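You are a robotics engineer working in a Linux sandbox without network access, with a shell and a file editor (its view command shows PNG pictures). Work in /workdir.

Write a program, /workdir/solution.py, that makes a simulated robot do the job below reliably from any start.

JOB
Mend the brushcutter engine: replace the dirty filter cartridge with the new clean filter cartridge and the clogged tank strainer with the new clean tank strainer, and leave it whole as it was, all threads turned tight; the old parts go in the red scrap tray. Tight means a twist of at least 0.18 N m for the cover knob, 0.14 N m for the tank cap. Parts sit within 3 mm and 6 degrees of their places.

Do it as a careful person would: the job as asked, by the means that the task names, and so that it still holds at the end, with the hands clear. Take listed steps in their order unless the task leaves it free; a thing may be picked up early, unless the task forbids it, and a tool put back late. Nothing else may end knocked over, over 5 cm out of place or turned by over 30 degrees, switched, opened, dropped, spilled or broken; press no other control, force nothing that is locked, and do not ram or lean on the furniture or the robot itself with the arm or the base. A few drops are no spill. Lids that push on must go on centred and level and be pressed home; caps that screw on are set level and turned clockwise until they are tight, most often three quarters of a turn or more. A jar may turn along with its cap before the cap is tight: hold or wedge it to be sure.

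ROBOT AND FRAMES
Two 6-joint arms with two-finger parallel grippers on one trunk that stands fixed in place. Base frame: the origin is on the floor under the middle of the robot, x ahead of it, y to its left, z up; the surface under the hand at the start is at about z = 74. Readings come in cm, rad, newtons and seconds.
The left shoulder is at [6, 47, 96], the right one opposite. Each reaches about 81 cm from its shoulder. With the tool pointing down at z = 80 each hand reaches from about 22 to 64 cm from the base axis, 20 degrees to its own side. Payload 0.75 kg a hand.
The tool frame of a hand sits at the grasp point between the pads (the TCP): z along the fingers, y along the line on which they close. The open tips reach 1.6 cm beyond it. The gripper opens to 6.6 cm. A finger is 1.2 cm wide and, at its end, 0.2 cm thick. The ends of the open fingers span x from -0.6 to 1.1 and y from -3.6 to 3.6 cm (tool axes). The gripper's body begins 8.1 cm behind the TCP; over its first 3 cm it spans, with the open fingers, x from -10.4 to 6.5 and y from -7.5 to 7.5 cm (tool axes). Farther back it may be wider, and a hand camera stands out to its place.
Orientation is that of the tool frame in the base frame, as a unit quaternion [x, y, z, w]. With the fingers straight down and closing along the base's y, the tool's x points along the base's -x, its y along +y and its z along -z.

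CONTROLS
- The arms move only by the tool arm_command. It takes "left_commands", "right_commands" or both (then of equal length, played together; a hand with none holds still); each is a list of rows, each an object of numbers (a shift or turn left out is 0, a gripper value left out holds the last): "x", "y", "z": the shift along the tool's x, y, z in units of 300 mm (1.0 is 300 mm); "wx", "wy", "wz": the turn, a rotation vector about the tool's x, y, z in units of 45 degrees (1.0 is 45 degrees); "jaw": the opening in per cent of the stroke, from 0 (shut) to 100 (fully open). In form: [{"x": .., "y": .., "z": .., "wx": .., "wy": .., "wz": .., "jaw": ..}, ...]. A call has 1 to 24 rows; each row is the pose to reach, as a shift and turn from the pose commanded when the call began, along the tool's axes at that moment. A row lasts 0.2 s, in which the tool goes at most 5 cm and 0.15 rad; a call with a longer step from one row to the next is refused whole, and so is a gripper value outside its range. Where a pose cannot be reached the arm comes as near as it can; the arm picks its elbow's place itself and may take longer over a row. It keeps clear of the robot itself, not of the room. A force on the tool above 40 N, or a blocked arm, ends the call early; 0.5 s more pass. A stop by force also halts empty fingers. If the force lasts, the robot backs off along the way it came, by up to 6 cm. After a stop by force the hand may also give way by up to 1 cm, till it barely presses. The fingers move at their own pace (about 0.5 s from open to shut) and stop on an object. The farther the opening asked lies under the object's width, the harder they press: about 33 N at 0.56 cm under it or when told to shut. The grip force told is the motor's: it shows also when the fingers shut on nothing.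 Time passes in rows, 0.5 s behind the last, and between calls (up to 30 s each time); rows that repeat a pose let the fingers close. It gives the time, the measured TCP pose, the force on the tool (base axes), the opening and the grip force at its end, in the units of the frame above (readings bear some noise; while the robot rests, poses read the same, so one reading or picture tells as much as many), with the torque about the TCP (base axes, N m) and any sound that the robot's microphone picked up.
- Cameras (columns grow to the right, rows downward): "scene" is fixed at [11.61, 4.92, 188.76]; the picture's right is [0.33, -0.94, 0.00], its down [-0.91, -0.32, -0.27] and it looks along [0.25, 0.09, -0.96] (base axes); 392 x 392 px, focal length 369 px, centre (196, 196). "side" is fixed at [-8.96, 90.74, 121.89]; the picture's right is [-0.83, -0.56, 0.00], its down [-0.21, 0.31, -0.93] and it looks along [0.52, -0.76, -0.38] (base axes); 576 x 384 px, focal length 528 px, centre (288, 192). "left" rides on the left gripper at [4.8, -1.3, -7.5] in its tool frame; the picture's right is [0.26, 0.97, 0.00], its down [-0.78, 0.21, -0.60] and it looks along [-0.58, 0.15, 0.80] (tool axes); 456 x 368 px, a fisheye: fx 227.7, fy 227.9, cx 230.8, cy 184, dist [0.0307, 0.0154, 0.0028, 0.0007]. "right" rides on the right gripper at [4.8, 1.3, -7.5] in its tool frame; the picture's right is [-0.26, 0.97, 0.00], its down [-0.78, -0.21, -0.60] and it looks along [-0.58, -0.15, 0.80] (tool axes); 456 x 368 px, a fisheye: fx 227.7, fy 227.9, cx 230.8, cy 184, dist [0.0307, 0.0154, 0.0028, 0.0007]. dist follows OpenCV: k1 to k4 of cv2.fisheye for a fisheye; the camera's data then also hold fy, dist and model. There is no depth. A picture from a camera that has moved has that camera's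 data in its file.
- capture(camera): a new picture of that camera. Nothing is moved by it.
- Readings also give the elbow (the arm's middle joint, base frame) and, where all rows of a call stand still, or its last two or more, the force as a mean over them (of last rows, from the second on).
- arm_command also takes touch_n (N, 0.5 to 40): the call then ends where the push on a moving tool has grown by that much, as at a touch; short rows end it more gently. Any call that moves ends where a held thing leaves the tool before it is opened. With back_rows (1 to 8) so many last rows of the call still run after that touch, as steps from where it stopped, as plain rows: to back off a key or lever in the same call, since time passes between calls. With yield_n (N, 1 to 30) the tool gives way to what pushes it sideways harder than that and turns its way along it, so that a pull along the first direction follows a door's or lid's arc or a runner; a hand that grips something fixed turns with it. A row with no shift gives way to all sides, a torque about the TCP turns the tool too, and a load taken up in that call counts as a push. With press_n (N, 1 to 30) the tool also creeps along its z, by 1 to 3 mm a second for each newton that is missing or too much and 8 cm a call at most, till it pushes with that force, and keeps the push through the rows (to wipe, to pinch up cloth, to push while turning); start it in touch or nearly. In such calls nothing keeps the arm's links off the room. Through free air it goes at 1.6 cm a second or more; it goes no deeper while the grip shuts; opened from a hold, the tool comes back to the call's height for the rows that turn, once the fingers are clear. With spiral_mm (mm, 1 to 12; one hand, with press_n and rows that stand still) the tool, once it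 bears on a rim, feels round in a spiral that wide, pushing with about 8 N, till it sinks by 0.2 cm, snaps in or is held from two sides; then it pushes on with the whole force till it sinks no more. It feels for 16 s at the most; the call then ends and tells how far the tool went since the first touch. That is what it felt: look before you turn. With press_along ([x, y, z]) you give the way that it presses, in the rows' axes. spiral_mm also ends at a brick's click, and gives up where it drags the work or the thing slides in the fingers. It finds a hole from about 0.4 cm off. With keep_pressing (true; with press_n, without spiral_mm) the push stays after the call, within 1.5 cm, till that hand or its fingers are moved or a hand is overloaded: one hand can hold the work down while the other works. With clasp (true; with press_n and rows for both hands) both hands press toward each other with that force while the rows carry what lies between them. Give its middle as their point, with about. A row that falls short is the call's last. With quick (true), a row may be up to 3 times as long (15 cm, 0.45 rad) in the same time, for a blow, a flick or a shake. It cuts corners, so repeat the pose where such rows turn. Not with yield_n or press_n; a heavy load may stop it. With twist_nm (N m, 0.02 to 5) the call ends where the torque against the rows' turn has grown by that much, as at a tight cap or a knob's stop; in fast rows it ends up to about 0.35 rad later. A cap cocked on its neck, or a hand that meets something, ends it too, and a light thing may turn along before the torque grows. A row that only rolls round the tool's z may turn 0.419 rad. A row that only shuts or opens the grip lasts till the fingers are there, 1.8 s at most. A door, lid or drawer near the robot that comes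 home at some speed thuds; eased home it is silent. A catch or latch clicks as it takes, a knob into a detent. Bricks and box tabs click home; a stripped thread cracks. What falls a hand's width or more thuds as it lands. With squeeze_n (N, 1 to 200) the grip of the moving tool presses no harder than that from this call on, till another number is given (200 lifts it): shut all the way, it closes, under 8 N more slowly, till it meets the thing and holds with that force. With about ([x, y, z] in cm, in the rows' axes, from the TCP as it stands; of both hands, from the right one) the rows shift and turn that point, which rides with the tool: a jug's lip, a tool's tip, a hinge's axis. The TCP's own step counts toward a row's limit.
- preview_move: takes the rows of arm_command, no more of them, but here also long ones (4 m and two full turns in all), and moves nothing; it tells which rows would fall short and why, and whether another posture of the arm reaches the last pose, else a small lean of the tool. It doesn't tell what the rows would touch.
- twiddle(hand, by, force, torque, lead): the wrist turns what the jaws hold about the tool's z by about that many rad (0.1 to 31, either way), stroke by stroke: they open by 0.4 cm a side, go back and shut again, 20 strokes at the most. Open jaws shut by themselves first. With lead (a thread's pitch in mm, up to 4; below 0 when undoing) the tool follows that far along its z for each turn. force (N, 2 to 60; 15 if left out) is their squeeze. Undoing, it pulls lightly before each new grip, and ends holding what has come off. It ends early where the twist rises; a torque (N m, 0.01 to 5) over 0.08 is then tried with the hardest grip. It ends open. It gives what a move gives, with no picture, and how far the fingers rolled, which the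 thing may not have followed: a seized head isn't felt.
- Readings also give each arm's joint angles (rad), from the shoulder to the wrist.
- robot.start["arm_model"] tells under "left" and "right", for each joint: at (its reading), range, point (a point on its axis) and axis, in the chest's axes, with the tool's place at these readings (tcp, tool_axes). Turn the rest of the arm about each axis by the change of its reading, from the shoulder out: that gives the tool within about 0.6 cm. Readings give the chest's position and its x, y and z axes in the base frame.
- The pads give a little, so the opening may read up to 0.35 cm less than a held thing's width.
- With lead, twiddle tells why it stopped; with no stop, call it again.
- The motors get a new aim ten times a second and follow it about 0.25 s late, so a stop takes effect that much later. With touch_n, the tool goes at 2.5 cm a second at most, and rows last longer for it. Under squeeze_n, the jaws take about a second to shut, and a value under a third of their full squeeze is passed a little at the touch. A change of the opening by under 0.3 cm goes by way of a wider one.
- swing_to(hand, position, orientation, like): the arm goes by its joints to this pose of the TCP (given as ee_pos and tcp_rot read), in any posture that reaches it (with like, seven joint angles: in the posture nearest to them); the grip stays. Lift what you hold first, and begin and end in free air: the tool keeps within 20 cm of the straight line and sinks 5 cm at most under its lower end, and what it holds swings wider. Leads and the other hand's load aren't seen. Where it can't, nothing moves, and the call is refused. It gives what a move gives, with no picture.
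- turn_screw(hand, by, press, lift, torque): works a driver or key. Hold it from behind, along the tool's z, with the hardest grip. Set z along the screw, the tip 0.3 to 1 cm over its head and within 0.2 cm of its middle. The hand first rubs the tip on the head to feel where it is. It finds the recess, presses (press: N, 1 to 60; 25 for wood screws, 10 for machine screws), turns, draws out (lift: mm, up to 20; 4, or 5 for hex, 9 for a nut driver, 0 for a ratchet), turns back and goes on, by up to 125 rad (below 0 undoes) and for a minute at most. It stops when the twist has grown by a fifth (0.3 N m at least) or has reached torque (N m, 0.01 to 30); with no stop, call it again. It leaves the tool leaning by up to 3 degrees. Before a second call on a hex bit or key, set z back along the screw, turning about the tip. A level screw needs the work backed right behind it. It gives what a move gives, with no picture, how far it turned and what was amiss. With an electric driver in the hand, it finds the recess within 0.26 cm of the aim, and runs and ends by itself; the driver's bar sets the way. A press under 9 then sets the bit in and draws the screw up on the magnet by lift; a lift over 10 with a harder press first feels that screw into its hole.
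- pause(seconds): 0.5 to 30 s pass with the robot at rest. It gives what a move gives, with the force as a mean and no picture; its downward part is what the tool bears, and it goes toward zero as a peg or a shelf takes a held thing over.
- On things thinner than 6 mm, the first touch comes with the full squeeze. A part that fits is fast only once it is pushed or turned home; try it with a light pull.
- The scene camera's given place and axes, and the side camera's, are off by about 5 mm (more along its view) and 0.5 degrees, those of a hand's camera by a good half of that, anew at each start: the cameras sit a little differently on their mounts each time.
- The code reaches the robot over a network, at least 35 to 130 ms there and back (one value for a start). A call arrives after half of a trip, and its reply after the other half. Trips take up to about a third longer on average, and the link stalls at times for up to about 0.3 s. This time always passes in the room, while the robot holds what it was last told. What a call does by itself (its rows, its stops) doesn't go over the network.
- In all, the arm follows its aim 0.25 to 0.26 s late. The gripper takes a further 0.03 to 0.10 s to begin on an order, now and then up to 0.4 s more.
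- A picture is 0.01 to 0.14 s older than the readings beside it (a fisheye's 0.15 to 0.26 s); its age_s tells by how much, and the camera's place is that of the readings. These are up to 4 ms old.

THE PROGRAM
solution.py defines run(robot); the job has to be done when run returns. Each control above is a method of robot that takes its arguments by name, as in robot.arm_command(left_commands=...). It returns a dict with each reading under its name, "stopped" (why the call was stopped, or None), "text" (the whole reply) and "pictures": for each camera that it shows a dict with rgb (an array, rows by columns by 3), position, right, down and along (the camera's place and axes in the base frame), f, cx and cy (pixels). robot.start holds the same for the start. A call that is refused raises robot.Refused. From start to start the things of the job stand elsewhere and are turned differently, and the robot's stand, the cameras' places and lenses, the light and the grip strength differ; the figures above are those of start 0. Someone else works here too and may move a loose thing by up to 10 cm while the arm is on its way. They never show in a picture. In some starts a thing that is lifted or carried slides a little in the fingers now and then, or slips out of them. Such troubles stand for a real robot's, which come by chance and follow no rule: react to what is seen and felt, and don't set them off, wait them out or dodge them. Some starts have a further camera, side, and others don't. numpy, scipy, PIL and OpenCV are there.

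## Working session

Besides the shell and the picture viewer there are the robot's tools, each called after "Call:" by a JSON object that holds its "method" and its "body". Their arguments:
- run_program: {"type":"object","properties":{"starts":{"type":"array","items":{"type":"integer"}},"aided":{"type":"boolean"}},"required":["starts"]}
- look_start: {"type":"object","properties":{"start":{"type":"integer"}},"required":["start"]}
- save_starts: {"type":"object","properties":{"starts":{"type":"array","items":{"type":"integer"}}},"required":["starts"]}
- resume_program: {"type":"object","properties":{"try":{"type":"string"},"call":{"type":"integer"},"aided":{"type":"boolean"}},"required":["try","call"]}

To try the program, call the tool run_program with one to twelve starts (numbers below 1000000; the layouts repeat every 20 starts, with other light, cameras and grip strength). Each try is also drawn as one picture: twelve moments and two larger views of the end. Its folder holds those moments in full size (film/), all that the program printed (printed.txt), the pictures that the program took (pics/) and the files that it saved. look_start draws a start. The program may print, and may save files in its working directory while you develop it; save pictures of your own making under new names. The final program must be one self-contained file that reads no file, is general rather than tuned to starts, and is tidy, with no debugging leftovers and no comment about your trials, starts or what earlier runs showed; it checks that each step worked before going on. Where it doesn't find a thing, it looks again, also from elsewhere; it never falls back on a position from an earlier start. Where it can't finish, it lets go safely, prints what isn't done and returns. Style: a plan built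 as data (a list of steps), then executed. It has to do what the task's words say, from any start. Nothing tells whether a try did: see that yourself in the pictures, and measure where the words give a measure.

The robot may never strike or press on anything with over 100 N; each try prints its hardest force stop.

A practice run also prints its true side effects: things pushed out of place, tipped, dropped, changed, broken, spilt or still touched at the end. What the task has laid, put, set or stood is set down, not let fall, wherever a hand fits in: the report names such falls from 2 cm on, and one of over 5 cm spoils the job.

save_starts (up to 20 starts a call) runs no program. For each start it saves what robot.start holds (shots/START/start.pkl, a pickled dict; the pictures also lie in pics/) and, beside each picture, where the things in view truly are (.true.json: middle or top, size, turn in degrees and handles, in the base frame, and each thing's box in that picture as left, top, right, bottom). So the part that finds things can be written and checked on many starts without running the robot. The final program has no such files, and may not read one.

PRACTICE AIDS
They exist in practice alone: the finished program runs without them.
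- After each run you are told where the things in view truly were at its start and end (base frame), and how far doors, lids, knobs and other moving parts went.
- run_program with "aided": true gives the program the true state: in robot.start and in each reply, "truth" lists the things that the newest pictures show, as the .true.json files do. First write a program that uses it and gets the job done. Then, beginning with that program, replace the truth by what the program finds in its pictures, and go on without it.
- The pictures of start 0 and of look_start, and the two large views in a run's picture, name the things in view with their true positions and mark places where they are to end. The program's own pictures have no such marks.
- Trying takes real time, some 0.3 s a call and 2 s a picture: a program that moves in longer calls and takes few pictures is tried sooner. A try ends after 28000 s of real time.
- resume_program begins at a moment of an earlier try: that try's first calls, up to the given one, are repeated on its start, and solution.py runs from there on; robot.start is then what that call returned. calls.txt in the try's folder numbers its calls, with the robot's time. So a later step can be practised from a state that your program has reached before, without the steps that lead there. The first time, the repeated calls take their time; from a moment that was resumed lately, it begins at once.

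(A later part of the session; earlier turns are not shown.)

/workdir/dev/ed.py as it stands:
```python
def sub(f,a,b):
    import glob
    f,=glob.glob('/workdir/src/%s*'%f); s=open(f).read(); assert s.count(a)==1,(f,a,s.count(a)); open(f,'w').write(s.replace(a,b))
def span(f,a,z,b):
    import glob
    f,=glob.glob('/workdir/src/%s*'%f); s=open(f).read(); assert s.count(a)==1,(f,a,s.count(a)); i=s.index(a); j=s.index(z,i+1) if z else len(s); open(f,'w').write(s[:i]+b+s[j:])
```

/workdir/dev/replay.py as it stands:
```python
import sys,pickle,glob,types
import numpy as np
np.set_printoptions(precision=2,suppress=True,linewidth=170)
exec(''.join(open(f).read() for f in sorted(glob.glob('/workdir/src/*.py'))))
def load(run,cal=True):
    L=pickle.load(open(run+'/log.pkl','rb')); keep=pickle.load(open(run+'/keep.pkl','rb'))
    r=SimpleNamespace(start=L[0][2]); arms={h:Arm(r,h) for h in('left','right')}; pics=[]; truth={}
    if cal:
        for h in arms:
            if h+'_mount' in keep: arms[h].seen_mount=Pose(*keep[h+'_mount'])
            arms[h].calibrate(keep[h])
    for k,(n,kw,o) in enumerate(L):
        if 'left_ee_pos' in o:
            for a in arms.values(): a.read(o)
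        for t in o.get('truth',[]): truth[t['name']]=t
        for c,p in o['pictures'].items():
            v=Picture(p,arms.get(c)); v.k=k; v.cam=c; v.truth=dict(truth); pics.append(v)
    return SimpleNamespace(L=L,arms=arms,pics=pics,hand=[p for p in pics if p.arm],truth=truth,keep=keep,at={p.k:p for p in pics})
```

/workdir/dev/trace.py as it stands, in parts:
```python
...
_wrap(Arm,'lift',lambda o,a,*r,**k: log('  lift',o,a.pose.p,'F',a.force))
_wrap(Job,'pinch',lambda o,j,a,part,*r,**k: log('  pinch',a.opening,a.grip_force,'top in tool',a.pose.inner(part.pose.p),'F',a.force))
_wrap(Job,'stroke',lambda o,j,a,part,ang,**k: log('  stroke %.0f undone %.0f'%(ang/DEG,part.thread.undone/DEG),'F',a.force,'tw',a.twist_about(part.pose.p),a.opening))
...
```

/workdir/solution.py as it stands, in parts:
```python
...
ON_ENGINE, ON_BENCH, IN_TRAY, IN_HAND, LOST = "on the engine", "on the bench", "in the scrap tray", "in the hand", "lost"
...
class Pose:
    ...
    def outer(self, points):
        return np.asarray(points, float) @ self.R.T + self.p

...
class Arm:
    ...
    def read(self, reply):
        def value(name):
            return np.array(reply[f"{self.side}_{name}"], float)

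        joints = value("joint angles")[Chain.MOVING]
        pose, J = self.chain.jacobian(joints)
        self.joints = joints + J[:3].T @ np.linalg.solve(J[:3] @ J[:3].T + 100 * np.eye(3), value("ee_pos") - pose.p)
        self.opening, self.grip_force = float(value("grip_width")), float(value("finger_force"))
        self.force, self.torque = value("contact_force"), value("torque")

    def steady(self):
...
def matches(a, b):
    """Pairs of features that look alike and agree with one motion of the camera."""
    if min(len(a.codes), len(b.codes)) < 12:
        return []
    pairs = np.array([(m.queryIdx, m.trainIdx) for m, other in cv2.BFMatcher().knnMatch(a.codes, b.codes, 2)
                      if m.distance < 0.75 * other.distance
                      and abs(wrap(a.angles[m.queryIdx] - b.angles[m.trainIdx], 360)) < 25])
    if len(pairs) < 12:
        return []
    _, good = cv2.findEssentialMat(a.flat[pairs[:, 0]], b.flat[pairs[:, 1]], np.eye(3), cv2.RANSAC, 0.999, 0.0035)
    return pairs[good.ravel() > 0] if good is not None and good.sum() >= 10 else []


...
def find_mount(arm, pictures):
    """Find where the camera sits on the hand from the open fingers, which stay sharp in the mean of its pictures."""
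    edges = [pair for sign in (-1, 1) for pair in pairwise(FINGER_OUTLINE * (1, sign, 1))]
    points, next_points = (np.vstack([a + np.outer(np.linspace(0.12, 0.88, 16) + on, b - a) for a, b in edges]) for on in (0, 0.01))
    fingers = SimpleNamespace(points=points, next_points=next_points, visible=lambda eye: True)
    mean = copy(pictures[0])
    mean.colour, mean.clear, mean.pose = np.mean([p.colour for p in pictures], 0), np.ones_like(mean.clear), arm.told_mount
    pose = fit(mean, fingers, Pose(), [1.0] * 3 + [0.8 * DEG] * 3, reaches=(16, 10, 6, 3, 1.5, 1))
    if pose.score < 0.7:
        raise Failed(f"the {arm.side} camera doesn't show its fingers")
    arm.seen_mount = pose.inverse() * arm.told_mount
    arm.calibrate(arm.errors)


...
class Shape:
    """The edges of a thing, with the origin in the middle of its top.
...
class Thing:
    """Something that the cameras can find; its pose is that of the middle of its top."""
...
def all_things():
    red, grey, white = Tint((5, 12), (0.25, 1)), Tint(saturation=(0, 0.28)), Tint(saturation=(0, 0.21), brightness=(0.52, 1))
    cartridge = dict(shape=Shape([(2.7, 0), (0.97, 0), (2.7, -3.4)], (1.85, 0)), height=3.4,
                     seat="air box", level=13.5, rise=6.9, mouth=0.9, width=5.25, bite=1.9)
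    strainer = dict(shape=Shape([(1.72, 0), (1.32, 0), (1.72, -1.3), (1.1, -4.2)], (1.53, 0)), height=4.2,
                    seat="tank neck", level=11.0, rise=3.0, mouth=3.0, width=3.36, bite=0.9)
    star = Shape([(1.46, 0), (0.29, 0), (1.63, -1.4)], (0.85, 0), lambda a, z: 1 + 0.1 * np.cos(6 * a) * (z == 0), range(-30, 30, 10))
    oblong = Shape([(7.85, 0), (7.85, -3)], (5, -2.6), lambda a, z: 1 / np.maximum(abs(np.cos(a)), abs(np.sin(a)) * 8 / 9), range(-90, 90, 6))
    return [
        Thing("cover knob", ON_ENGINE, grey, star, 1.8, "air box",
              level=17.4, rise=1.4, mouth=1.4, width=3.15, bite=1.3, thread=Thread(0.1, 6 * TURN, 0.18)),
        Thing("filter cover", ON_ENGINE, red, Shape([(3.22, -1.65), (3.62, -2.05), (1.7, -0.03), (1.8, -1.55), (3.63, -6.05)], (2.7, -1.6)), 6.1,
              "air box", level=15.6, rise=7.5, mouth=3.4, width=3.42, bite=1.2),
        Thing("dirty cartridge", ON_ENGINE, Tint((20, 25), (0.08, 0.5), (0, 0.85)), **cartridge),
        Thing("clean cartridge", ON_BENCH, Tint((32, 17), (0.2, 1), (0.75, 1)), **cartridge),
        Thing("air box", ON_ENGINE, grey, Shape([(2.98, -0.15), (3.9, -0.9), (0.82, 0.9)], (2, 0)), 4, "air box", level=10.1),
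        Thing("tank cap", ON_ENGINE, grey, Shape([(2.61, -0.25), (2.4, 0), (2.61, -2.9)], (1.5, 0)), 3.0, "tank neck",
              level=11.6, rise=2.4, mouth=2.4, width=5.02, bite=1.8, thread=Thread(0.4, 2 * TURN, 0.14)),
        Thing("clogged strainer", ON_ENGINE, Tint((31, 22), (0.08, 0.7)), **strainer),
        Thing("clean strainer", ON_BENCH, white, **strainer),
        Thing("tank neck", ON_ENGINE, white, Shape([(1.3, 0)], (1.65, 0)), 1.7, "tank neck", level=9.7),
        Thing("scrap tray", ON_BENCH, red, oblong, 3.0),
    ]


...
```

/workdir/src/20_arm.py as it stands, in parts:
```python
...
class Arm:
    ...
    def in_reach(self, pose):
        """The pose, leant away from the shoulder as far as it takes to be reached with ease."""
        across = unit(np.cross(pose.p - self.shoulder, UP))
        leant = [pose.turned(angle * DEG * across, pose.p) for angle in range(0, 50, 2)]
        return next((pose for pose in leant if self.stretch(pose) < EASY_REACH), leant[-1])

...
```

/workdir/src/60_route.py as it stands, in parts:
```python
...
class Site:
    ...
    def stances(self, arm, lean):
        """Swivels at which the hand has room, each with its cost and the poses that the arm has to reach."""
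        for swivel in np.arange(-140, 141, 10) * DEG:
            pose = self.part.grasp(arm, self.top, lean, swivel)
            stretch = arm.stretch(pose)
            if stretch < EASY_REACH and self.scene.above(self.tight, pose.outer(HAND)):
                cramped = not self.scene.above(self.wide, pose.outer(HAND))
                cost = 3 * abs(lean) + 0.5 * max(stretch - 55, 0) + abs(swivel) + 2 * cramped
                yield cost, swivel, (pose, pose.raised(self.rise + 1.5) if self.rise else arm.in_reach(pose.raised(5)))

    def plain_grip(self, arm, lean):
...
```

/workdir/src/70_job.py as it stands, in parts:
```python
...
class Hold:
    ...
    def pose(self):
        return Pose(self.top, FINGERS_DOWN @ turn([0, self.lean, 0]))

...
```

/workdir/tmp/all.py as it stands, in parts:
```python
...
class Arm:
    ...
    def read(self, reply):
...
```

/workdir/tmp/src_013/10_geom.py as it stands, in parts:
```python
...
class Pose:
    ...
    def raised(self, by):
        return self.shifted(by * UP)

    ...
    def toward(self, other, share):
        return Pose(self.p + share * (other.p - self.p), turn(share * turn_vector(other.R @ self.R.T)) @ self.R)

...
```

```bash
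cd /workdir && time timeout 570 python dev/mock.py 2>&1 | cut -c1-220
```

```text
== 0 front 21 t=1109 calls 656 pics 108 minq4 0.27 stretch 58.4 dq 0.36 near 34 side 0.23 cpu 29
1109 Done: both parts are renewed and the engine is closed.
== 1 front 26 t=1156 calls 681 pics 116 minq4 0.25 stretch 58.2 dq 0.50 near 29 side 0.34 cpu 36
1156 Done: both parts are renewed and the engine is closed.
== 2 front 27 t=1234 calls 731 pics 125 minq4 0.28 stretch 58.1 dq 0.36 near 27 side 0.34 cpu 31
1234 Done: both parts are renewed and the engine is closed.
== 3 front 23 t=1164 calls 681 pics 116 minq4 0.28 stretch 58.1 dq 0.51 near 34 side 0.23 cpu 35
1164 Done: both parts are renewed and the engine is closed.
== 4 front 26 t=1261 calls 738 pics 125 minq4 0.28 stretch 58.3 dq 0.61 near 43 side 0.35 cpu 32
1261 Done: both parts are renewed and the engine is closed.
== 5 front 28 t=1246 calls 739 pics 125 minq4 0.25 stretch 58.2 dq 0.84 near 42 side 0.19 cpu 30
464 WRIST left [36. 36. 82.] lean 35 sw -20 [ 0.18  0.09  2.59  1.85  0.31 -2.31] False
1246 Done: both parts are renewed and the engine is closed.
== 6 front 26 t=1198 calls 713 pics 121 minq4 0.35 stretch 58.0 dq 0.38 near 32 side 0.34 cpu 29
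1198 Done: both parts are renewed and the engine is closed.
== 7 front 18 t=1026 calls 594 pics 97 minq4 0.58 stretch 58.3 dq 0.36 near 34 side 0.27 cpu 29
1026 Done: both parts are renewed and the engine is closed.
== 8 front 29 t=1319 calls 793 pics 135 minq4 0.26 stretch 58.0 dq 0.57 near 44 side 0.19 cpu 27
1319 Done: both parts are renewed and the engine is closed.
== 9 front 22 t=1307 calls 798 pics 136 minq4 0.27 stretch 58.3 dq 0.48 near 27 side 0.33 cpu 32
1307 Done: both parts are renewed and the engine is closed.
== 10 front 25 t=1245 calls 738 pics 126 minq4 0.25 stretch 58.2 dq 0.90 near 36 side 0.23 cpu 51
460 WRIST left [30. 32. 82.] lean 30 sw -20 [ 0.38 -0.    2.67  1.53  0.26 -2.  ] False
1245 Done: both parts are renewed and the engine is closed.
== 11 front 25 t=1162 calls 682 pics 116 minq4 0.33 stretch 58.2 dq 0.48 near 34 side 0.34 cpu 33
1162 Done: both parts are renewed and the engine is closed.
== 12 front 28 t=1246 calls 738 pics 125 minq4 0.25 stretch 57.9 dq 0.36 near 42 side 0.32 cpu 27
1246 Done: both parts are renewed and the engine is closed.
== 13 front 25 t=1210 calls 712 pics 121 minq4 0.29 stretch 58.0 dq 0.39 near 31 side 0.31 cpu 29
1210 Done: both parts are renewed and the engine is closed.
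== 14 front 25 t=1254 calls 761 pics 130 minq4 0.28 stretch 58.3 dq 0.40 near 32 side 0.22 cpu 52
1254 Done: both parts are renewed and the engine is closed.
== 15 front 26 t=1282 calls 770 pics 131 minq4 0.27 stretch 57.9 dq 0.61 near 35 side 0.32 cpu 29
1282 Done: both parts are renewed and the engine is closed.
== 16 front 24 t=1094 calls 638 pics 109 minq4 0.21 stretch 58.2 dq 0.75 near 36 side 0.24 cpu 34
385 WRIST left [29. 43. 82.] lean 25 sw -21 [-0.02 -0.15  2.8   1.1   0.26 -1.62] False
1094 Done: both parts are renewed and the engine is closed.
== 17 front 29 t=1271 calls 744 pics 126 minq4 0.16 stretch 57.8 dq 0.64 near 44 side 0.32 cpu 33
350 WRIST left [35. 19. 89.] lean 40 sw -10 [ 0.68  0.03  2.35  1.13  0.19 -1.33] True
351 WRIST left [35. 19. 86.] lean 40 sw -10 [ 0.68  0.1   2.37  1.67  0.17 -1.87] True
366 WRIST left [35. 19. 86.] lean 40 sw -10 [ 0.68  0.11  2.37  1.69  0.16 -1.89] False
366 WRIST left [35. 19. 89.] lean 40 sw -10 [ 0.68  0.02  2.35  1.06  0.19 -1.25] False
568 WRIST left [35. 19. 89.] lean 40 sw -10 [ 0.68  0.02  2.35  1.06  0.19 -1.25] False
568 WRIST left [35. 19. 86.] lean 40 sw -10 [ 0.68  0.11  2.37  1.69  0.17 -1.89] False
580 WRIST left [35. 19. 85.] lean 40 sw -10 [ 0.68  0.14  2.38  1.91  0.17 -2.11] True
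580 WRIST left [35. 19. 87.] lean 40 sw -10 [ 0.68  0.07  2.36  1.39  0.17 -1.59] True
1271 Done: both parts are renewed and the engine is closed.
== 18 front 22 t=1259 calls 762 pics 130 minq4 0.26 stretch 57.8 dq 0.41 near 25 side 0.27 cpu 37
1259 Done: both parts are renewed and the engine is closed.
== 19 front 23 t=1025 calls 595 pics 97 minq4 0.42 stretch 58.1 dq 0.36 near 33 side 0.26 cpu 27
1025 Done: both parts are renewed and the engine is closed.
real	5m36.790s
user	10m48.420s
sys	0m8.332s
```

```bash
cd /workdir && time timeout 570 python dev/mock.py -v 17 10 2>&1 | cut -c1-220
```

```text
== 17 front 29 t=1271 calls 744 pics 126 minq4 0.16 stretch 57.8 dq 0.64 near 44 side 0.32 cpu 23
61   leg cover knob l lean 40 sw 0±50 -> -10±0 cost 13.7 cpu 1.2
350 WRIST left [35. 19. 89.] lean 40 sw -10 [ 0.68  0.03  2.35  1.13  0.19 -1.33] True
351 WRIST left [35. 19. 86.] lean 40 sw -10 [ 0.68  0.1   2.37  1.67  0.17 -1.87] True
362 l cover knob -> [35. 19.]
365   leg filter cover r lean 35 sw 0±0 -> -20±0 cost 6.2 cpu 0.7
366 WRIST left [35. 19. 86.] lean 40 sw -10 [ 0.68  0.11  2.37  1.69  0.16 -1.89] False
366 WRIST left [35. 19. 89.] lean 40 sw -10 [ 0.68  0.02  2.35  1.06  0.19 -1.25] False
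408 r filter cover -> [ 39. -31.]
411   leg dirty cartridge r lean 35 sw -20±0 -> 0±0 cost 4.0 cpu 0.4
450 r dirty cartridge -> [ 60. -17.]
453   leg clean cartridge l lean 35 sw 30±0 -> 40±0 cost 7.0 cpu 0.0
505   leg filter cover r lean 35 sw -20±0 -> 0±0 cost 4.0 cpu 0.0
561   leg cover knob l lean 40 sw -10±0 -> 0±50 cost 10.5 cpu 0.2
568 WRIST left [35. 19. 89.] lean 40 sw -10 [ 0.68  0.02  2.35  1.06  0.19 -1.25] False
568 WRIST left [35. 19. 86.] lean 40 sw -10 [ 0.68  0.11  2.37  1.69  0.17 -1.89] False
580 WRIST left [35. 19. 85.] lean 40 sw -10 [ 0.68  0.14  2.38  1.91  0.17 -2.11] True
580 WRIST left [35. 19. 87.] lean 40 sw -10 [ 0.68  0.07  2.36  1.39  0.17 -1.59] True
916   leg tank cap l lean 10 sw -45±95 -> 0±0 cost 3.6 cpu 1.6
1007 l tank cap -> [37. 25.]
1010   leg clogged strainer l lean 0 sw -40±0 -> 0±0 cost 13.2 cpu 1.9
1054 l clogged strainer -> [33. -1.]
1058   leg clogged strainer r lean 0 sw 0±0 -> 0±0 cost 0.0 cpu 0.1
1103 r clogged strainer -> [ 53. -21.]
1107   leg clean strainer l lean 0 sw 0±0 -> -40±0 cost 0.7 cpu 0.1
1155   leg tank cap l lean 10 sw 0±0 -> -45±95 cost 1.5 cpu 0.4
1271 Done: both parts are renewed and the engine is closed.
== 10 front 25 t=1245 calls 738 pics 126 minq4 0.25 stretch 58.2 dq 0.90 near 36 side 0.23 cpu 36
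62   leg cover knob r lean 15 sw 0±50 -> 0±0 cost 8.3 cpu 2.7
368 r cover knob -> [ 31. -21.]
371   leg filter cover r lean 15 sw 0±0 -> 0±0 cost 6.8 cpu 2.3
410 r filter cover -> [ 31. -29.]
412   leg dirty cartridge r lean 15 sw 40±0 -> 0±0 cost 2.4 cpu 0.5
451 r dirty cartridge -> [ 45. -19.]
454   leg clean cartridge l lean 30 sw -20±0 -> 0±0 cost 22.2 cpu 11.5
460 WRIST left [30. 32. 82.] lean 30 sw -20 [ 0.38 -0.    2.67  1.53  0.26 -2.  ] False
496 l clean cartridge -> [ 31. -13.]
500   leg clean cartridge r lean 15 sw 0±0 -> 40±0 cost 2.4 cpu 0.0
549   leg filter cover r lean 15 sw 0±0 -> 0±0 cost 1.6 cpu 0.0
603   leg cover knob r lean 15 sw 0±0 -> 0±50 cost 5.7 cpu 0.3
936   leg tank cap l lean 0 sw -0±140 -> 0±0 cost 2.5 cpu 1.5
1020 l tank cap -> [43. 49.]
1022   leg clogged strainer l lean 15 sw 0±0 -> 70±0 cost 15.4 cpu 1.5
1056 l clogged strainer -> [29. -3.]
1059   leg clogged strainer r lean 10 sw 0±0 -> -10±0 cost 1.2 cpu 0.1
1093 r clogged strainer -> [ 51. -24.]
1096   leg clean strainer l lean 0 sw 0±0 -> -10±0 cost 0.2 cpu 0.1
1136   leg tank cap l lean 0 sw 0±0 -> -0±140 cost 0.5 cpu 0.3
1245 Done: both parts are renewed and the engine is closed.
real	0m36.985s
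user	0m59.255s
sys	0m0.894s
```

```bash
cd /workdir && python - <<'E'
import sys; sys.path.insert(0,'dev')
from ed import *
sub('60','''                yield cost, swivel, (pose, pose.raised(self.rise + 1.5) if self.rise else arm.in_reach(pose.raised(5)))
''','''                lifted = pose.raised(self.rise + 1.5) if self.rise else arm.in_reach(pose.raised(5))
                yield cost, swivel, (pose, pose.toward(lifted, 0.5), lifted)
''')
E
time timeout 570 python dev/mock.py 17 10 5 16 2>&1 | cut -c1-220;  python dev/mock.py "-e{('slip',1):3,('slip',3):8,('slip',7):5}" 0 3 8 12| cut -c1-200
```

```text
== 17 front 29 t=1271 calls 744 pics 126 minq4 0.16 stretch 57.8 dq 0.64 near 44 side 0.32 cpu 27
350 WRIST left [35. 19. 89.] lean 40 sw -10 [ 0.68  0.03  2.35  1.13  0.19 -1.33] True
351 WRIST left [35. 19. 86.] lean 40 sw -10 [ 0.68  0.1   2.37  1.67  0.17 -1.87] True
366 WRIST left [35. 19. 86.] lean 40 sw -10 [ 0.68  0.11  2.37  1.69  0.16 -1.89] False
366 WRIST left [35. 19. 89.] lean 40 sw -10 [ 0.68  0.02  2.35  1.06  0.19 -1.25] False
568 WRIST left [35. 19. 89.] lean 40 sw -10 [ 0.68  0.02  2.35  1.06  0.19 -1.25] False
568 WRIST left [35. 19. 86.] lean 40 sw -10 [ 0.68  0.11  2.37  1.69  0.17 -1.89] False
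580 WRIST left [35. 19. 85.] lean 40 sw -10 [ 0.68  0.14  2.38  1.91  0.17 -2.11] True
580 WRIST left [35. 19. 87.] lean 40 sw -10 [ 0.68  0.07  2.36  1.39  0.17 -1.59] True
1271 Done: both parts are renewed and the engine is closed.
== 10 front 25 t=1245 calls 738 pics 126 minq4 0.25 stretch 58.2 dq 0.90 near 36 side 0.23 cpu 41
460 WRIST left [30. 32. 82.] lean 30 sw -20 [ 0.38 -0.    2.67  1.53  0.26 -2.  ] False
1245 Done: both parts are renewed and the engine is closed.
== 5 front 28 t=1246 calls 739 pics 125 minq4 0.25 stretch 58.2 dq 0.84 near 42 side 0.19 cpu 34
464 WRIST left [36. 36. 82.] lean 35 sw -20 [ 0.18  0.09  2.59  1.85  0.31 -2.31] False
1246 Done: both parts are renewed and the engine is closed.
== 16 front 24 t=1094 calls 638 pics 109 minq4 0.29 stretch 58.2 dq 0.63 near 36 side 0.24 cpu 31
1094 Done: both parts are renewed and the engine is closed.
== 0 front 21 t=1509 calls 1056 pics 255 minq4 0.27 stretch 58.4 dq 0.36 near 34 side 0.23 cpu 42
340 SLIP filter cover [36.33 -6.66 80.1 ] on the bench
340 take off filter cover: a held thing left the tool
482 SLIP clean cartridge [47.42 21.17 77.4 ] on the bench
482 fit clean cartridge: a held thing left the tool
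1045 SLIP clogged strainer [32.5  11.48 78.2 ] on the bench
1045 scrap clogged strainer: a held thing left the tool
1119 scrap clogged strainer: no hand can bring the clogged strainer to its place
1181 scrap clogged strainer: no hand can bring the clogged strainer to its place
1250 scrap clogged strainer: no hand can bring the clogged strainer to its place
1311 scrap clogged strainer: no hand can bring the clogged strainer to its place
1377 scrap clogged strainer: no hand can bring the clogged strainer to its place
1443 scrap clogged strainer: no hand can bring the clogged strainer to its place
1504 scrap clogged strainer: no hand can bring the clogged strainer to its place
1509 Not done: scrap clogged strainer; fit clean strainer; fit tank cap; tighten tank cap
== 3 front 23 t=978 calls 735 pics 200 minq4 0.28 stretch 58.0 dq 0.49 near 34 side 0.05 cpu 22
370 SLIP filter cover [37.7  -5.77 80.1 ] on the bench
370 take off filter cover: a held thing left the tool
514 SLIP clean cartridge [31.72 20.29 77.4 ] on the bench
514 fit clean cartridge: a held thing left the tool
587 fit clean cartridge: no hand can bring the clean cartridge to its place
650 fit clean cartridge: no hand can bring the clean cartridge to its place
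718 fit clean cartridge: no hand can bring the clean cartridge to its place
779 fit clean cartridge: no hand can bring the clean cartridge to its place
845 fit clean cartridge: no hand can bring the clean cartridge to its place
912 fit clean cartridge: no hand can bring the clean cartridge to its place
973 fit clean cartridge: no hand can bring the clean cartridge to its place
978 Not done: fit clean cartridge; fit filter cover; fit cover knob; tighten cover knob; take off tank cap; scrap clogged strainer; fit clean strainer; fit tank cap; tighten tank cap
== 8 front 29 t=1054 calls 795 pics 211 minq4 0.29 stretch 57.7 dq 0.51 near 46 side 0.06 cpu 16
423 SLIP filter cover [47.59  0.35 80.1 ] on the bench
423 take off filter cover: a held thing left the tool
591 SLIP clean cartridge [41.8  25.47 77.4 ] on the bench
591 fit clean cartridge: a held thing left the tool
664 fit clean cartridge: no hand can bring the clean cartridge to its place
726 fit clean cartridge: no hand can bring the clean cartridge to its place
795 fit clean cartridge: no hand can bring the clean cartridge to its place
856 fit clean cartridge: no hand can bring the clean cartridge to its place
922 fit clean cartridge: no hand can bring the clean cartridge to its place
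988 fit clean cartridge: no hand can bring the clean cartridge to its place
1049 fit clean cartridge: no hand can bring the clean cartridge to its place
1054 Not done: fit clean cartridge; fit filter cover; fit cover knob; tighten cover knob; take off tank cap; scrap clogged strainer; fit clean strainer; fit tank cap; tighten tank cap
== 12 front 28 t=1662 calls 1149 pics 275 minq4 0.26 stretch 57.9 dq 0.36 near 42 side 0.20 cpu 34
395 SLIP filter cover [43.91 -3.32 80.1 ] on the bench
395 take off filter cover: a held thing left the tool
557 SLIP clean cartridge [44.1  34.97 77.4 ] on the bench
557 fit clean cartridge: a held thing left the tool
1198 SLIP clogged strainer [42.4  15.48 78.2 ] on the bench
1198 scrap clogged strainer: a held thing left the tool
1272 scrap clogged strainer: no hand can bring the clogged strainer to its place
1334 scrap clogged strainer: no hand can bring the clogged strainer to its place
1402 scrap clogged strainer: no hand can bring the clogged strainer to its place
1463 scrap clogged strainer: no hand can bring the clogged strainer to its place
1529 scrap clogged strainer: no hand can bring the clogged strainer to its place
1596 scrap clogged strainer: no hand can bring the clogged strainer to its place
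1657 scrap clogged strainer: no hand can bring the clogged strainer to its place
1662 Not done: scrap clogged strainer; fit clean strainer; fit tank cap; tighten tank cap
real	1m12.827s
user	2m10.838s
sys	0m1.677s
```

```bash
cd /workdir && awk 'length>128 {print FILENAME": "FNR": "length}' src/*.py; cat src/*.py > tmp/all.py; python - <<'E'
import ast,re
s=open('/workdir/tmp/all.py').read(); t=ast.parse(s)
names=set()
for n in ast.walk(t):
    if isinstance(n,(ast.FunctionDef,ast.ClassDef)): names.add(n.name)
    elif isinstance(n,ast.alias): names.add((n.asname or n.name))
    elif isinstance(n,ast.Name) and isinstance(n.ctx,ast.Store): names.add(n.id)
    elif isinstance(n,ast.Attribute) and isinstance(n.ctx,ast.Store): names.add(n.attr)
    elif isinstance(n,ast.arg): names.add(n.arg)
print([n for n in names if len(re.findall(r'\b%s\b'%n,s))<2])
E
```

```text
src/30_calib.py: 50: 132
src/50_scene.py: 83: 134
src/50_scene.py: 84: 142
src/50_scene.py: 88: 145
['take_off', '__mul__', 'grip_force', '__post_init__']
```

```bash
cd /workdir && python - <<'E'
import sys; sys.path.insert(0,'dev')
from ed import *
sub('20','''        self.opening, self.grip_force = float(value("grip_width")), float(value("finger_force"))
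        self.force, self.torque = value("contact_force"), value("torque")
''','''        self.opening, self.force, self.torque = float(value("grip_width")), value("contact_force"), value("torque")
''')
sub('30','''    points, next_points = (np.vstack([a + np.outer(np.linspace(0.12, 0.88, 16) + on, b - a) for a, b in edges]) for on in (0, 0.01))
''','''    shares = np.linspace(0.12, 0.88, 16)
    points, next_points = (np.vstack([a + np.outer(shares + on, b - a) for a, b in edges]) for on in (0, 0.01))
''')
span('50','    star = Shape(','    return [','''    star = Shape([(1.46, 0), (0.29, 0), (1.63, -1.4)], (0.85, 0),
                 lambda angle, level: 1 + 0.1 * np.cos(6 * angle) * (level == 0), range(-30, 30, 10))
    dome = Shape([(3.22, -1.65), (3.62, -2.05), (1.7, -0.03), (1.8, -1.55), (3.63, -6.05)], (2.7, -1.6))
    oblong = Shape([(7.85, 0), (7.85, -3)], (5, -2.6),
                   lambda angle, level: 1 / np.maximum(abs(np.cos(angle)), abs(np.sin(angle)) * 8 / 9), range(-90, 90, 6))
''')
span('50','        Thing("filter cover"','        Thing("dirty','''        Thing("filter cover", ON_ENGINE, red, dome, 6.1, "air box", level=15.6, rise=7.5, mouth=3.4, width=3.42, bite=1.2),
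''')
E
sed -i 's/a.opening,a.grip_force,/a.opening,0,/' dev/trace.py
cat src/*.py dev/devlog.py dev/trace.py > solution.py; rm -rf tmp/src_020; cp -r src tmp/src_020; python dev/mock.py 4 | cut -c1-200
```

```text
== 4 front 26 t=1261 calls 738 pics 125 minq4 0.28 stretch 58.3 dq 0.61 near 43 side 0.35 cpu 27
1261 Done: both parts are renewed and the engine is closed.
```

Call:
{"method": "run_program", "body": {"starts": [184,185,188,189,190,192,193,194,196,197,198,199], "aided": true}}

```text
start 184: the program ran to its end; ended at 1795 s after 933 calls; force stops 0; side effects: none; picture: runs/020_start184/film.png
truly, at the start (base frame, cm): brushcutter engine middle [47.0, 11.0, 83.1], turned -101.0 degrees; clean filter cartridge middle [29.9, 33.3, 75.7], turned 11.0 degrees; clean tank strainer middle [30.9, 42.5, 76.1], turned -117.0 degrees; filter cover middle [45.1, 1.2, 86.5], turned -101.0 degrees; cover knob middle [45.1, 1.2, 90.5], turned -101.0 degrees; tank cap middle [47.5, 21.6, 84.1], turned -101.0 degrees; engine scrap top [47.6, -20.6, 74.4], turned -84.0 degrees; service parts tray middle [45.0, 40.6, 74.6], turned -83.0 degrees; red scrap tray middle [47.6, -20.6, 75.5], turned -84.0 degrees
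truly, at the end (base frame, cm): brushcutter engine middle [45.6, 11.1, 83.1], turned -106.0 degrees; clean filter cartridge middle [42.9, 1.5, 85.8], turned 65.0 degrees; clean tank strainer middle [47.1, 21.6, 82.9], turned -178.0 degrees; filter cover middle [42.8, 1.6, 86.5], turned -107.0 degrees; cover knob middle [42.8, 1.5, 90.5], turned -129.0 degrees; tank cap middle [47.1, 21.6, 84.1], turned -131.0 degrees; dirty filter cartridge middle [50.3, -17.3, 76.1], turned -150.0 degrees; clogged tank strainer middle [45.5, -23.7, 76.5], turned -171.0 degrees; engine scrap top [47.6, -20.6, 74.4], turned -84.0 degrees; service parts tray middle [45.0, 40.6, 74.6], turned -83.0 degrees
Done: both parts are renewed and the engine is closed.

start 185: the program ran to its end; ended at 2069 s after 1099 calls; force stops 0; side effects: none; picture: runs/020_start185/film.png
truly, at the start (base frame, cm): brushcutter engine middle [43.7, 11.5, 83.1], turned -81.0 degrees; clean filter cartridge middle [36.4, 35.6, 75.7], turned 155.0 degrees; clean tank strainer middle [42.0, 43.8, 76.5], turned -8.0 degrees; filter cover middle [45.3, 1.6, 86.5], turned -81.0 degrees; cover knob middle [45.3, 1.6, 90.5], turned -81.0 degrees; tank cap middle [40.5, 21.6, 84.1], turned -81.0 degrees; engine scrap top [43.6, -19.2, 74.4], turned -115.0 degrees; red scrap tray middle [43.6, -19.2, 75.5], turned -115.0 degrees; service parts tray middle [48.3, 39.2, 74.6], turned -99.0 degrees
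truly, at the end (base frame, cm): brushcutter engine middle [43.3, 11.2, 83.1], turned -83.0 degrees; clean filter cartridge middle [44.5, 1.3, 85.8], turned -165.0 degrees; clean tank strainer middle [40.5, 21.3, 82.9], turned -50.0 degrees; filter cover middle [44.6, 1.4, 86.5], turned -82.0 degrees; cover knob middle [44.5, 1.3, 90.5], turned -47.0 degrees; tank cap middle [40.4, 21.4, 84.1], turned -109.0 degrees; dirty filter cartridge middle [45.4, -22.7, 76.1], turned -100.0 degrees; clogged tank strainer middle [42.7, -15.2, 76.5], turned -105.0 degrees; engine scrap top [43.7, -19.2, 74.4], turned -115.0 degrees; service parts tray middle [48.3, 39.2, 74.6], turned -98.0 degrees
fit cover knob: the cover knob isn't where it was expected
Done: both parts are renewed and the engine is closed.

start 188: the program ran to its end; ended at 2182 s after 1154 calls; force stops 0; side effects: none; picture: runs/020_start188/film.png
truly, at the start (base frame, cm): brushcutter engine middle [46.7, 11.8, 83.1], turned -60.0 degrees; clean filter cartridge middle [42.8, 34.9, 76.1], turned 143.0 degrees; clean tank strainer middle [58.6, 43.4, 76.1], turned -42.0 degrees; filter cover middle [51.6, 3.1, 86.5], turned -60.0 degrees; cover knob middle [51.6, 3.1, 90.5], turned -60.0 degrees; tank cap middle [40.2, 20.2, 84.1], turned -60.0 degrees; engine scrap top [56.6, -19.1, 74.4], turned -84.0 degrees; service parts tray middle [45.3, 39.0, 74.6], turned -91.0 degrees; engine service leaflet middle [74.3, 38.6, 87.3], turned -89.0 degrees
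truly, at the end (base frame, cm): brushcutter engine middle [46.2, 11.7, 83.1], turned -62.0 degrees; clean filter cartridge middle [50.9, 2.9, 85.8], turned -168.0 degrees; clean tank strainer middle [40.0, 20.2, 82.9], turned -4.0 degrees; filter cover middle [51.0, 2.9, 86.5], turned -164.0 degrees; cover knob middle [51.0, 2.8, 90.5], turned -45.0 degrees; tank cap middle [39.9, 20.2, 84.1], turned -84.0 degrees; dirty filter cartridge middle [59.7, -15.6, 76.1], turned -89.0 degrees; clogged tank strainer middle [54.4, -22.1, 76.5], turned -63.0 degrees; engine scrap top [56.6, -19.1, 74.4], turned -84.0 degrees; service parts tray middle [45.3, 39.0, 74.6], turned -91.0 degrees
fit filter cover: stopped in row 7 (right hand): the held thing left the tool; the commanded pose is now the measured one
Done: both parts are renewed and the engine is closed.

start 189: the program ran to its end; ended at 1665 s after 980 calls; force stops 0; side effects: none; picture: runs/020_start189/film.png
truly, at the start (base frame, cm): brushcutter engine middle [48.1, 6.3, 83.1], turned -82.0 degrees; clean filter cartridge middle [41.5, 42.5, 76.1], turned 87.0 degrees; clean tank strainer middle [32.0, 23.3, 76.1], turned -174.0 degrees; filter cover middle [49.6, -3.6, 86.5], turned -82.0 degrees; cover knob middle [49.6, -3.6, 90.5], turned -82.0 degrees; tank cap middle [45.1, 16.5, 84.1], turned -82.0 degrees; engine scrap top [39.3, -22.8, 74.4], turned -112.0 degrees; red scrap tray middle [39.3, -22.8, 75.5], turned -112.0 degrees; service parts tray middle [37.6, 38.0, 74.6], turned -77.0 degrees
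truly, at the end (base frame, cm): brushcutter engine middle [48.0, 5.9, 83.1], turned -83.0 degrees; clean filter cartridge middle [49.3, -3.9, 85.8], turned 65.0 degrees; clean tank strainer middle [45.1, 16.0, 82.9], turned -180.0 degrees; filter cover middle [49.3, -4.0, 86.5], turned -82.0 degrees; cover knob middle [49.3, -4.0, 90.5], turned -72.0 degrees; tank cap middle [45.1, 16.1, 84.1], turned -105.0 degrees; dirty filter cartridge middle [43.1, -21.0, 76.1], turned -93.0 degrees; clogged tank strainer middle [35.7, -24.3, 76.5], turned -91.0 degrees; engine scrap top [39.3, -22.8, 74.4], turned -112.0 degrees; service parts tray middle [37.6, 38.0, 74.6], turned -77.0 degrees; red scrap tray middle [39.3, -22.8, 75.5], turned -112.0 degrees
Done: both parts are renewed and the engine is closed.

start 190: the program ran to its end; ended at 1865 s after 1070 calls; force stops 0; side effects: none; picture: runs/020_start190/film.png
truly, at the start (base frame, cm): brushcutter engine middle [41.9, 7.5, 83.1], turned -83.0 degrees; clean filter cartridge middle [30.2, 31.9, 75.7], turned -130.0 degrees; clean tank strainer middle [34.4, 43.7, 76.1], turned 56.0 degrees; filter cover middle [43.0, -2.4, 86.5], turned -83.0 degrees; cover knob middle [43.0, -2.4, 90.5], turned -83.0 degrees; tank cap middle [39.1, 17.8, 84.1], turned -83.0 degrees; engine scrap top [47.8, -21.4, 74.4], turned -84.0 degrees; service parts tray middle [41.3, 33.8, 74.6], turned -88.0 degrees; red scrap tray middle [47.8, -21.4, 75.5], turned -84.0 degrees; engine service leaflet middle [70.2, 32.8, 87.3], turned -86.0 degrees
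truly, at the end (base frame, cm): brushcutter engine middle [42.0, 7.0, 83.1], turned -83.0 degrees; clean filter cartridge middle [43.3, -2.8, 85.8], turned -34.0 degrees; clean tank strainer middle [39.4, 17.2, 82.9], turned 10.0 degrees; filter cover middle [43.3, -2.8, 86.5], turned -83.0 degrees; cover knob middle [43.3, -2.9, 90.5], turned -87.0 degrees; tank cap middle [39.3, 17.3, 84.1], turned -106.0 degrees; dirty filter cartridge middle [44.8, -18.9, 76.1], turned -149.0 degrees; clogged tank strainer middle [51.2, -23.8, 76.5], turned -98.0 degrees; engine scrap top [47.8, -21.4, 74.4], turned -84.0 degrees; service parts tray middle [41.4, 33.8, 74.6], turned -88.0 degrees
take off filter cover: stopped in row 10 (right hand): the held thing left the tool; the commanded pose is now the measured one
scrap clogged strainer: the clogged strainer isn't where it was expected
Done: both parts are renewed and the engine is closed.

start 192: the program ran to its end; ended at 1687 s after 929 calls; force stops 0; side effects: none; picture: runs/020_start192/film.png
truly, at the start (base frame, cm): brushcutter engine middle [46.1, 11.4, 83.1], turned -98.0 degrees; clean filter cartridge middle [44.9, 44.5, 76.1], turned -64.0 degrees; clean tank strainer middle [57.8, 35.1, 76.1], turned -177.0 degrees; filter cover middle [44.8, 1.5, 86.5], turned -98.0 degrees; cover knob middle [44.8, 1.5, 90.5], turned -98.0 degrees; tank cap middle [46.0, 22.0, 84.1], turned -98.0 degrees; engine scrap top [48.3, -19.3, 74.4], turned -73.0 degrees; service parts tray middle [43.8, 41.7, 74.6], turned -112.0 degrees; red scrap tray middle [48.3, -19.3, 75.5], turned -73.0 degrees
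truly, at the end (base frame, cm): brushcutter engine middle [45.5, 11.4, 83.1], turned -100.0 degrees; clean filter cartridge middle [43.8, 1.5, 85.8], turned -34.0 degrees; clean tank strainer middle [45.9, 21.9, 82.9], turned -176.0 degrees; filter cover middle [43.8, 1.5, 86.5], turned 146.0 degrees; cover knob middle [43.7, 1.5, 90.5], turned -157.0 degrees; tank cap middle [45.8, 22.0, 84.1], turned -120.0 degrees; dirty filter cartridge middle [45.0, -17.3, 76.1], turned -81.0 degrees; clogged tank strainer middle [54.2, -20.4, 76.5], turned -137.0 degrees; engine scrap top [48.3, -19.3, 74.4], turned -73.0 degrees; service parts tray middle [43.8, 41.7, 74.6], turned -112.0 degrees
Done: both parts are renewed and the engine is closed.

start 193: the program ran to its end; ended at 1608 s after 855 calls; force stops 0; side effects: none; picture: runs/020_start193/film.png
truly, at the start (base frame, cm): brushcutter engine middle [47.0, 6.1, 83.1], turned -101.0 degrees; clean filter cartridge middle [54.1, 28.4, 75.7], turned 169.0 degrees; clean tank strainer middle [29.4, 31.5, 76.1], turned 92.0 degrees; filter cover middle [45.1, -3.7, 86.5], turned -101.0 degrees; cover knob middle [45.1, -3.7, 90.5], turned -101.0 degrees; tank cap middle [47.5, 16.7, 84.1], turned -101.0 degrees; engine scrap top [43.2, -23.5, 74.4], turned -83.0 degrees; red scrap tray middle [43.2, -23.5, 75.5], turned -83.0 degrees; service parts tray middle [42.5, 34.0, 74.6], turned -90.0 degrees
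truly, at the end (base frame, cm): brushcutter engine middle [47.1, 5.9, 83.1], turned -100.0 degrees; clean filter cartridge middle [45.3, -4.0, 85.8], turned -172.0 degrees; clean tank strainer middle [47.6, 16.4, 82.9], turned 59.0 degrees; filter cover middle [45.3, -3.9, 86.5], turned -104.0 degrees; cover knob middle [45.3, -4.0, 90.5], turned -42.0 degrees; tank cap middle [47.5, 16.5, 84.1], turned -122.0 degrees; dirty filter cartridge middle [40.1, -21.0, 76.1], turned -142.0 degrees; clogged tank strainer middle [46.2, -26.1, 76.5], turned 165.0 degrees; engine scrap top [43.2, -23.5, 74.4], turned -83.0 degrees; service parts tray middle [42.5, 34.0, 74.6], turned -90.0 degrees; red scrap tray middle [43.2, -23.5, 75.5], turned -83.0 degrees
Done: both parts are renewed and the engine is closed.

start 194: the program ran to its end; ended at 1628 s after 930 calls; force stops 0; side effects: none; picture: runs/020_start194/film.png
truly, at the start (base frame, cm): brushcutter engine middle [44.1, 7.2, 83.1], turned -68.0 degrees; clean filter cartridge middle [55.9, 31.8, 75.7], turned -54.0 degrees; clean tank strainer middle [35.1, 39.8, 76.5], turned -114.0 degrees; filter cover middle [47.8, -2.1, 86.5], turned -68.0 degrees; cover knob middle [47.8, -2.1, 90.5], turned -68.0 degrees; tank cap middle [38.8, 16.4, 84.1], turned -68.0 degrees; engine scrap top [44.1, -23.5, 74.4], turned -82.0 degrees; red scrap tray middle [44.1, -23.5, 75.5], turned -82.0 degrees; service parts tray middle [41.1, 35.2, 74.6], turned -83.0 degrees
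truly, at the end (base frame, cm): brushcutter engine middle [44.2, 7.0, 83.1], turned -68.0 degrees; clean filter cartridge middle [47.9, -2.2, 85.8], turned 2.0 degrees; clean tank strainer middle [38.9, 16.2, 82.9], turned -144.0 degrees; filter cover middle [47.9, -2.2, 86.5], turned -65.0 degrees; cover knob middle [47.9, -2.3, 90.5], turned -86.0 degrees; tank cap middle [38.9, 16.2, 84.1], turned -88.0 degrees; dirty filter cartridge middle [41.1, -21.0, 76.1], turned -95.0 degrees; clogged tank strainer middle [47.7, -25.8, 76.5], turned -73.0 degrees; engine scrap top [44.1, -23.5, 74.4], turned -82.0 degrees; service parts tray middle [41.1, 35.2, 74.6], turned -83.0 degrees; red scrap tray middle [44.1, -23.5, 75.5], turned -82.0 degrees
Done: both parts are renewed and the engine is closed.

start 196: the program ran to its end; ended at 1455 s after 807 calls; force stops 1, the hardest at 40 N; side effects: none; picture: runs/020_start196/film.png
truly, at the start (base frame, cm): brushcutter engine middle [39.6, 7.5, 83.1], turned -97.0 degrees; clean filter cartridge middle [30.1, 42.1, 75.7], turned -89.0 degrees; clean tank strainer middle [45.0, 43.7, 76.1], turned 47.0 degrees; filter cover middle [38.5, -2.5, 86.5], turned -97.0 degrees; cover knob middle [38.5, -2.5, 90.5], turned -97.0 degrees; tank cap middle [39.4, 18.1, 84.1], turned -97.0 degrees; engine scrap top [48.6, -25.2, 74.4], turned -56.0 degrees; service parts tray middle [42.5, 34.0, 74.6], turned -90.0 degrees; engine service leaflet middle [67.9, 35.8, 87.3], turned -75.0 degrees; red scrap tray middle [48.6, -25.2, 75.5], turned -56.0 degrees
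truly, at the end (base frame, cm): brushcutter engine middle [39.5, 7.4, 83.1], turned -97.0 degrees; clean filter cartridge middle [38.3, -2.6, 85.8], turned -53.0 degrees; clean tank strainer middle [39.4, 18.0, 82.9], turned -19.0 degrees; filter cover middle [38.3, -2.5, 86.5], turned -98.0 degrees; cover knob middle [38.3, -2.5, 90.5], turned 109.0 degrees; tank cap middle [39.3, 18.0, 84.1], turned -118.0 degrees; dirty filter cartridge middle [44.8, -24.6, 76.1], turned -151.0 degrees; clogged tank strainer middle [52.7, -25.9, 76.5], turned -75.0 degrees; engine scrap top [48.6, -25.2, 74.4], turned -56.0 degrees; service parts tray middle [42.5, 34.0, 74.6], turned -90.0 degrees; red scrap tray middle [48.6, -25.2, 75.5], turned -56.0 degrees
take off cover knob: stopped in row 1 (right hand): the force on the tool passed its limit at 40 N (the readings are from after the stop); the commanded pose is now the measured one
Done: both parts are renewed and the engine is closed.

start 197: the program ran to its end; ended at 1782 s after 929 calls; force stops 0; side effects: none; picture: runs/020_start197/film.png
truly, at the start (base frame, cm): brushcutter engine middle [50.7, 11.0, 83.1], turned -99.0 degrees; clean filter cartridge middle [46.6, 37.7, 76.1], turned 111.0 degrees; clean tank strainer middle [40.8, 46.3, 76.5], turned 137.0 degrees; filter cover middle [49.2, 1.1, 86.5], turned -99.0 degrees; cover knob middle [49.2, 1.1, 90.5], turned -99.0 degrees; tank cap middle [50.9, 21.6, 84.1], turned -99.0 degrees; engine scrap top [52.7, -17.7, 74.4], turned -76.0 degrees; service parts tray middle [45.2, 42.0, 74.6], turned -79.0 degrees
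truly, at the end (base frame, cm): brushcutter engine middle [50.1, 11.0, 83.1], turned -101.0 degrees; clean filter cartridge middle [48.3, 1.2, 85.8], turned 84.0 degrees; clean tank strainer middle [50.7, 21.5, 82.9], turned 69.0 degrees; filter cover middle [48.2, 1.2, 86.5], turned -111.0 degrees; cover knob middle [48.2, 1.2, 90.5], turned -137.0 degrees; tank cap middle [50.6, 21.6, 84.1], turned -127.0 degrees; dirty filter cartridge middle [55.3, -14.1, 76.1], turned -94.0 degrees; clogged tank strainer middle [50.6, -21.1, 76.5], turned -152.0 degrees; engine scrap top [52.7, -17.7, 74.4], turned -76.0 degrees; service parts tray middle [45.2, 42.0, 74.6], turned -79.0 degrees
Done: both parts are renewed and the engine is closed.

start 198: the program ran to its end; ended at 1888 s after 1032 calls; force stops 0; side effects: none; picture: runs/020_start198/film.png
truly, at the start (base frame, cm): brushcutter engine middle [45.6, 7.9, 83.1], turned -82.0 degrees; clean filter cartridge middle [41.4, 35.3, 76.1], turned -83.0 degrees; clean tank strainer middle [55.8, 34.6, 76.1], turned -119.0 degrees; filter cover middle [47.0, -2.0, 86.5], turned -82.0 degrees; cover knob middle [47.0, -2.0, 90.5], turned -82.0 degrees; tank cap middle [42.7, 18.1, 84.1], turned -82.0 degrees; engine scrap top [47.1, -23.2, 74.4], turned -119.0 degrees; red scrap tray middle [47.1, -23.2, 75.5], turned -119.0 degrees; service parts tray middle [38.2, 34.9, 74.6], turned -83.0 degrees
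truly, at the end (base frame, cm): brushcutter engine middle [45.5, 7.5, 83.1], turned -83.0 degrees; clean filter cartridge middle [46.8, -2.3, 85.8], turned -81.0 degrees; clean tank strainer middle [42.8, 17.6, 82.9], turned -114.0 degrees; filter cover middle [46.8, -2.4, 86.5], turned -81.0 degrees; cover knob middle [46.8, -2.4, 90.5], turned -93.0 degrees; tank cap middle [42.8, 17.7, 84.1], turned -120.0 degrees; dirty filter cartridge middle [48.0, -27.0, 76.1], turned -106.0 degrees; clogged tank strainer middle [46.2, -19.1, 76.5], turned -64.0 degrees; engine scrap top [47.1, -23.2, 74.4], turned -119.0 degrees; service parts tray middle [38.1, 34.9, 74.6], turned -83.0 degrees; red scrap tray middle [47.1, -23.2, 75.5], turned -119.0 degrees
take off cover knob: stopped in row 21 (right hand): the held thing left the tool; the commanded pose is now the measured one
Done: both parts are renewed and the engine is closed.

start 199: the program ran to its end; ended at 1363 s after 755 calls; force stops 0; side effects: none; picture: runs/020_start199/film.png
truly, at the start (base frame, cm): brushcutter engine middle [39.2, 6.5, 83.1], turned -98.0 degrees; clean filter cartridge middle [55.5, 18.7, 75.7], turned -83.0 degrees; clean tank strainer middle [29.6, 36.2, 76.1], turned 49.0 degrees; filter cover middle [37.9, -3.4, 86.5], turned -98.0 degrees; cover knob middle [37.9, -3.4, 90.5], turned -98.0 degrees; tank cap middle [39.1, 17.1, 84.1], turned -98.0 degrees; engine scrap top [45.2, -24.7, 74.4], turned -82.0 degrees; service parts tray middle [44.1, 37.9, 74.6], turned -85.0 degrees; red scrap tray middle [45.2, -24.7, 75.5], turned -82.0 degrees; engine service leaflet middle [72.6, 32.1, 87.3], turned -98.0 degrees
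truly, at the end (base frame, cm): brushcutter engine middle [39.1, 6.5, 83.1], turned -98.0 degrees; clean filter cartridge middle [37.8, -3.5, 85.8], turned -17.0 degrees; clean tank strainer middle [39.1, 17.0, 82.9], turned 2.0 degrees; filter cover middle [37.9, -3.5, 86.5], turned -100.0 degrees; cover knob middle [37.8, -3.5, 90.5], turned 140.0 degrees; tank cap middle [39.0, 17.1, 84.1], turned -119.0 degrees; dirty filter cartridge middle [42.2, -22.4, 76.1], turned -148.0 degrees; clogged tank strainer middle [48.6, -27.2, 76.5], turned -108.0 degrees; engine scrap top [45.2, -24.7, 74.4], turned -82.0 degrees; service parts tray middle [44.1, 37.9, 74.6], turned -85.0 degrees; red scrap tray middle [45.2, -24.7, 75.5], turned -82.0 degrees
Done: both parts are renewed and the engine is closed.
```

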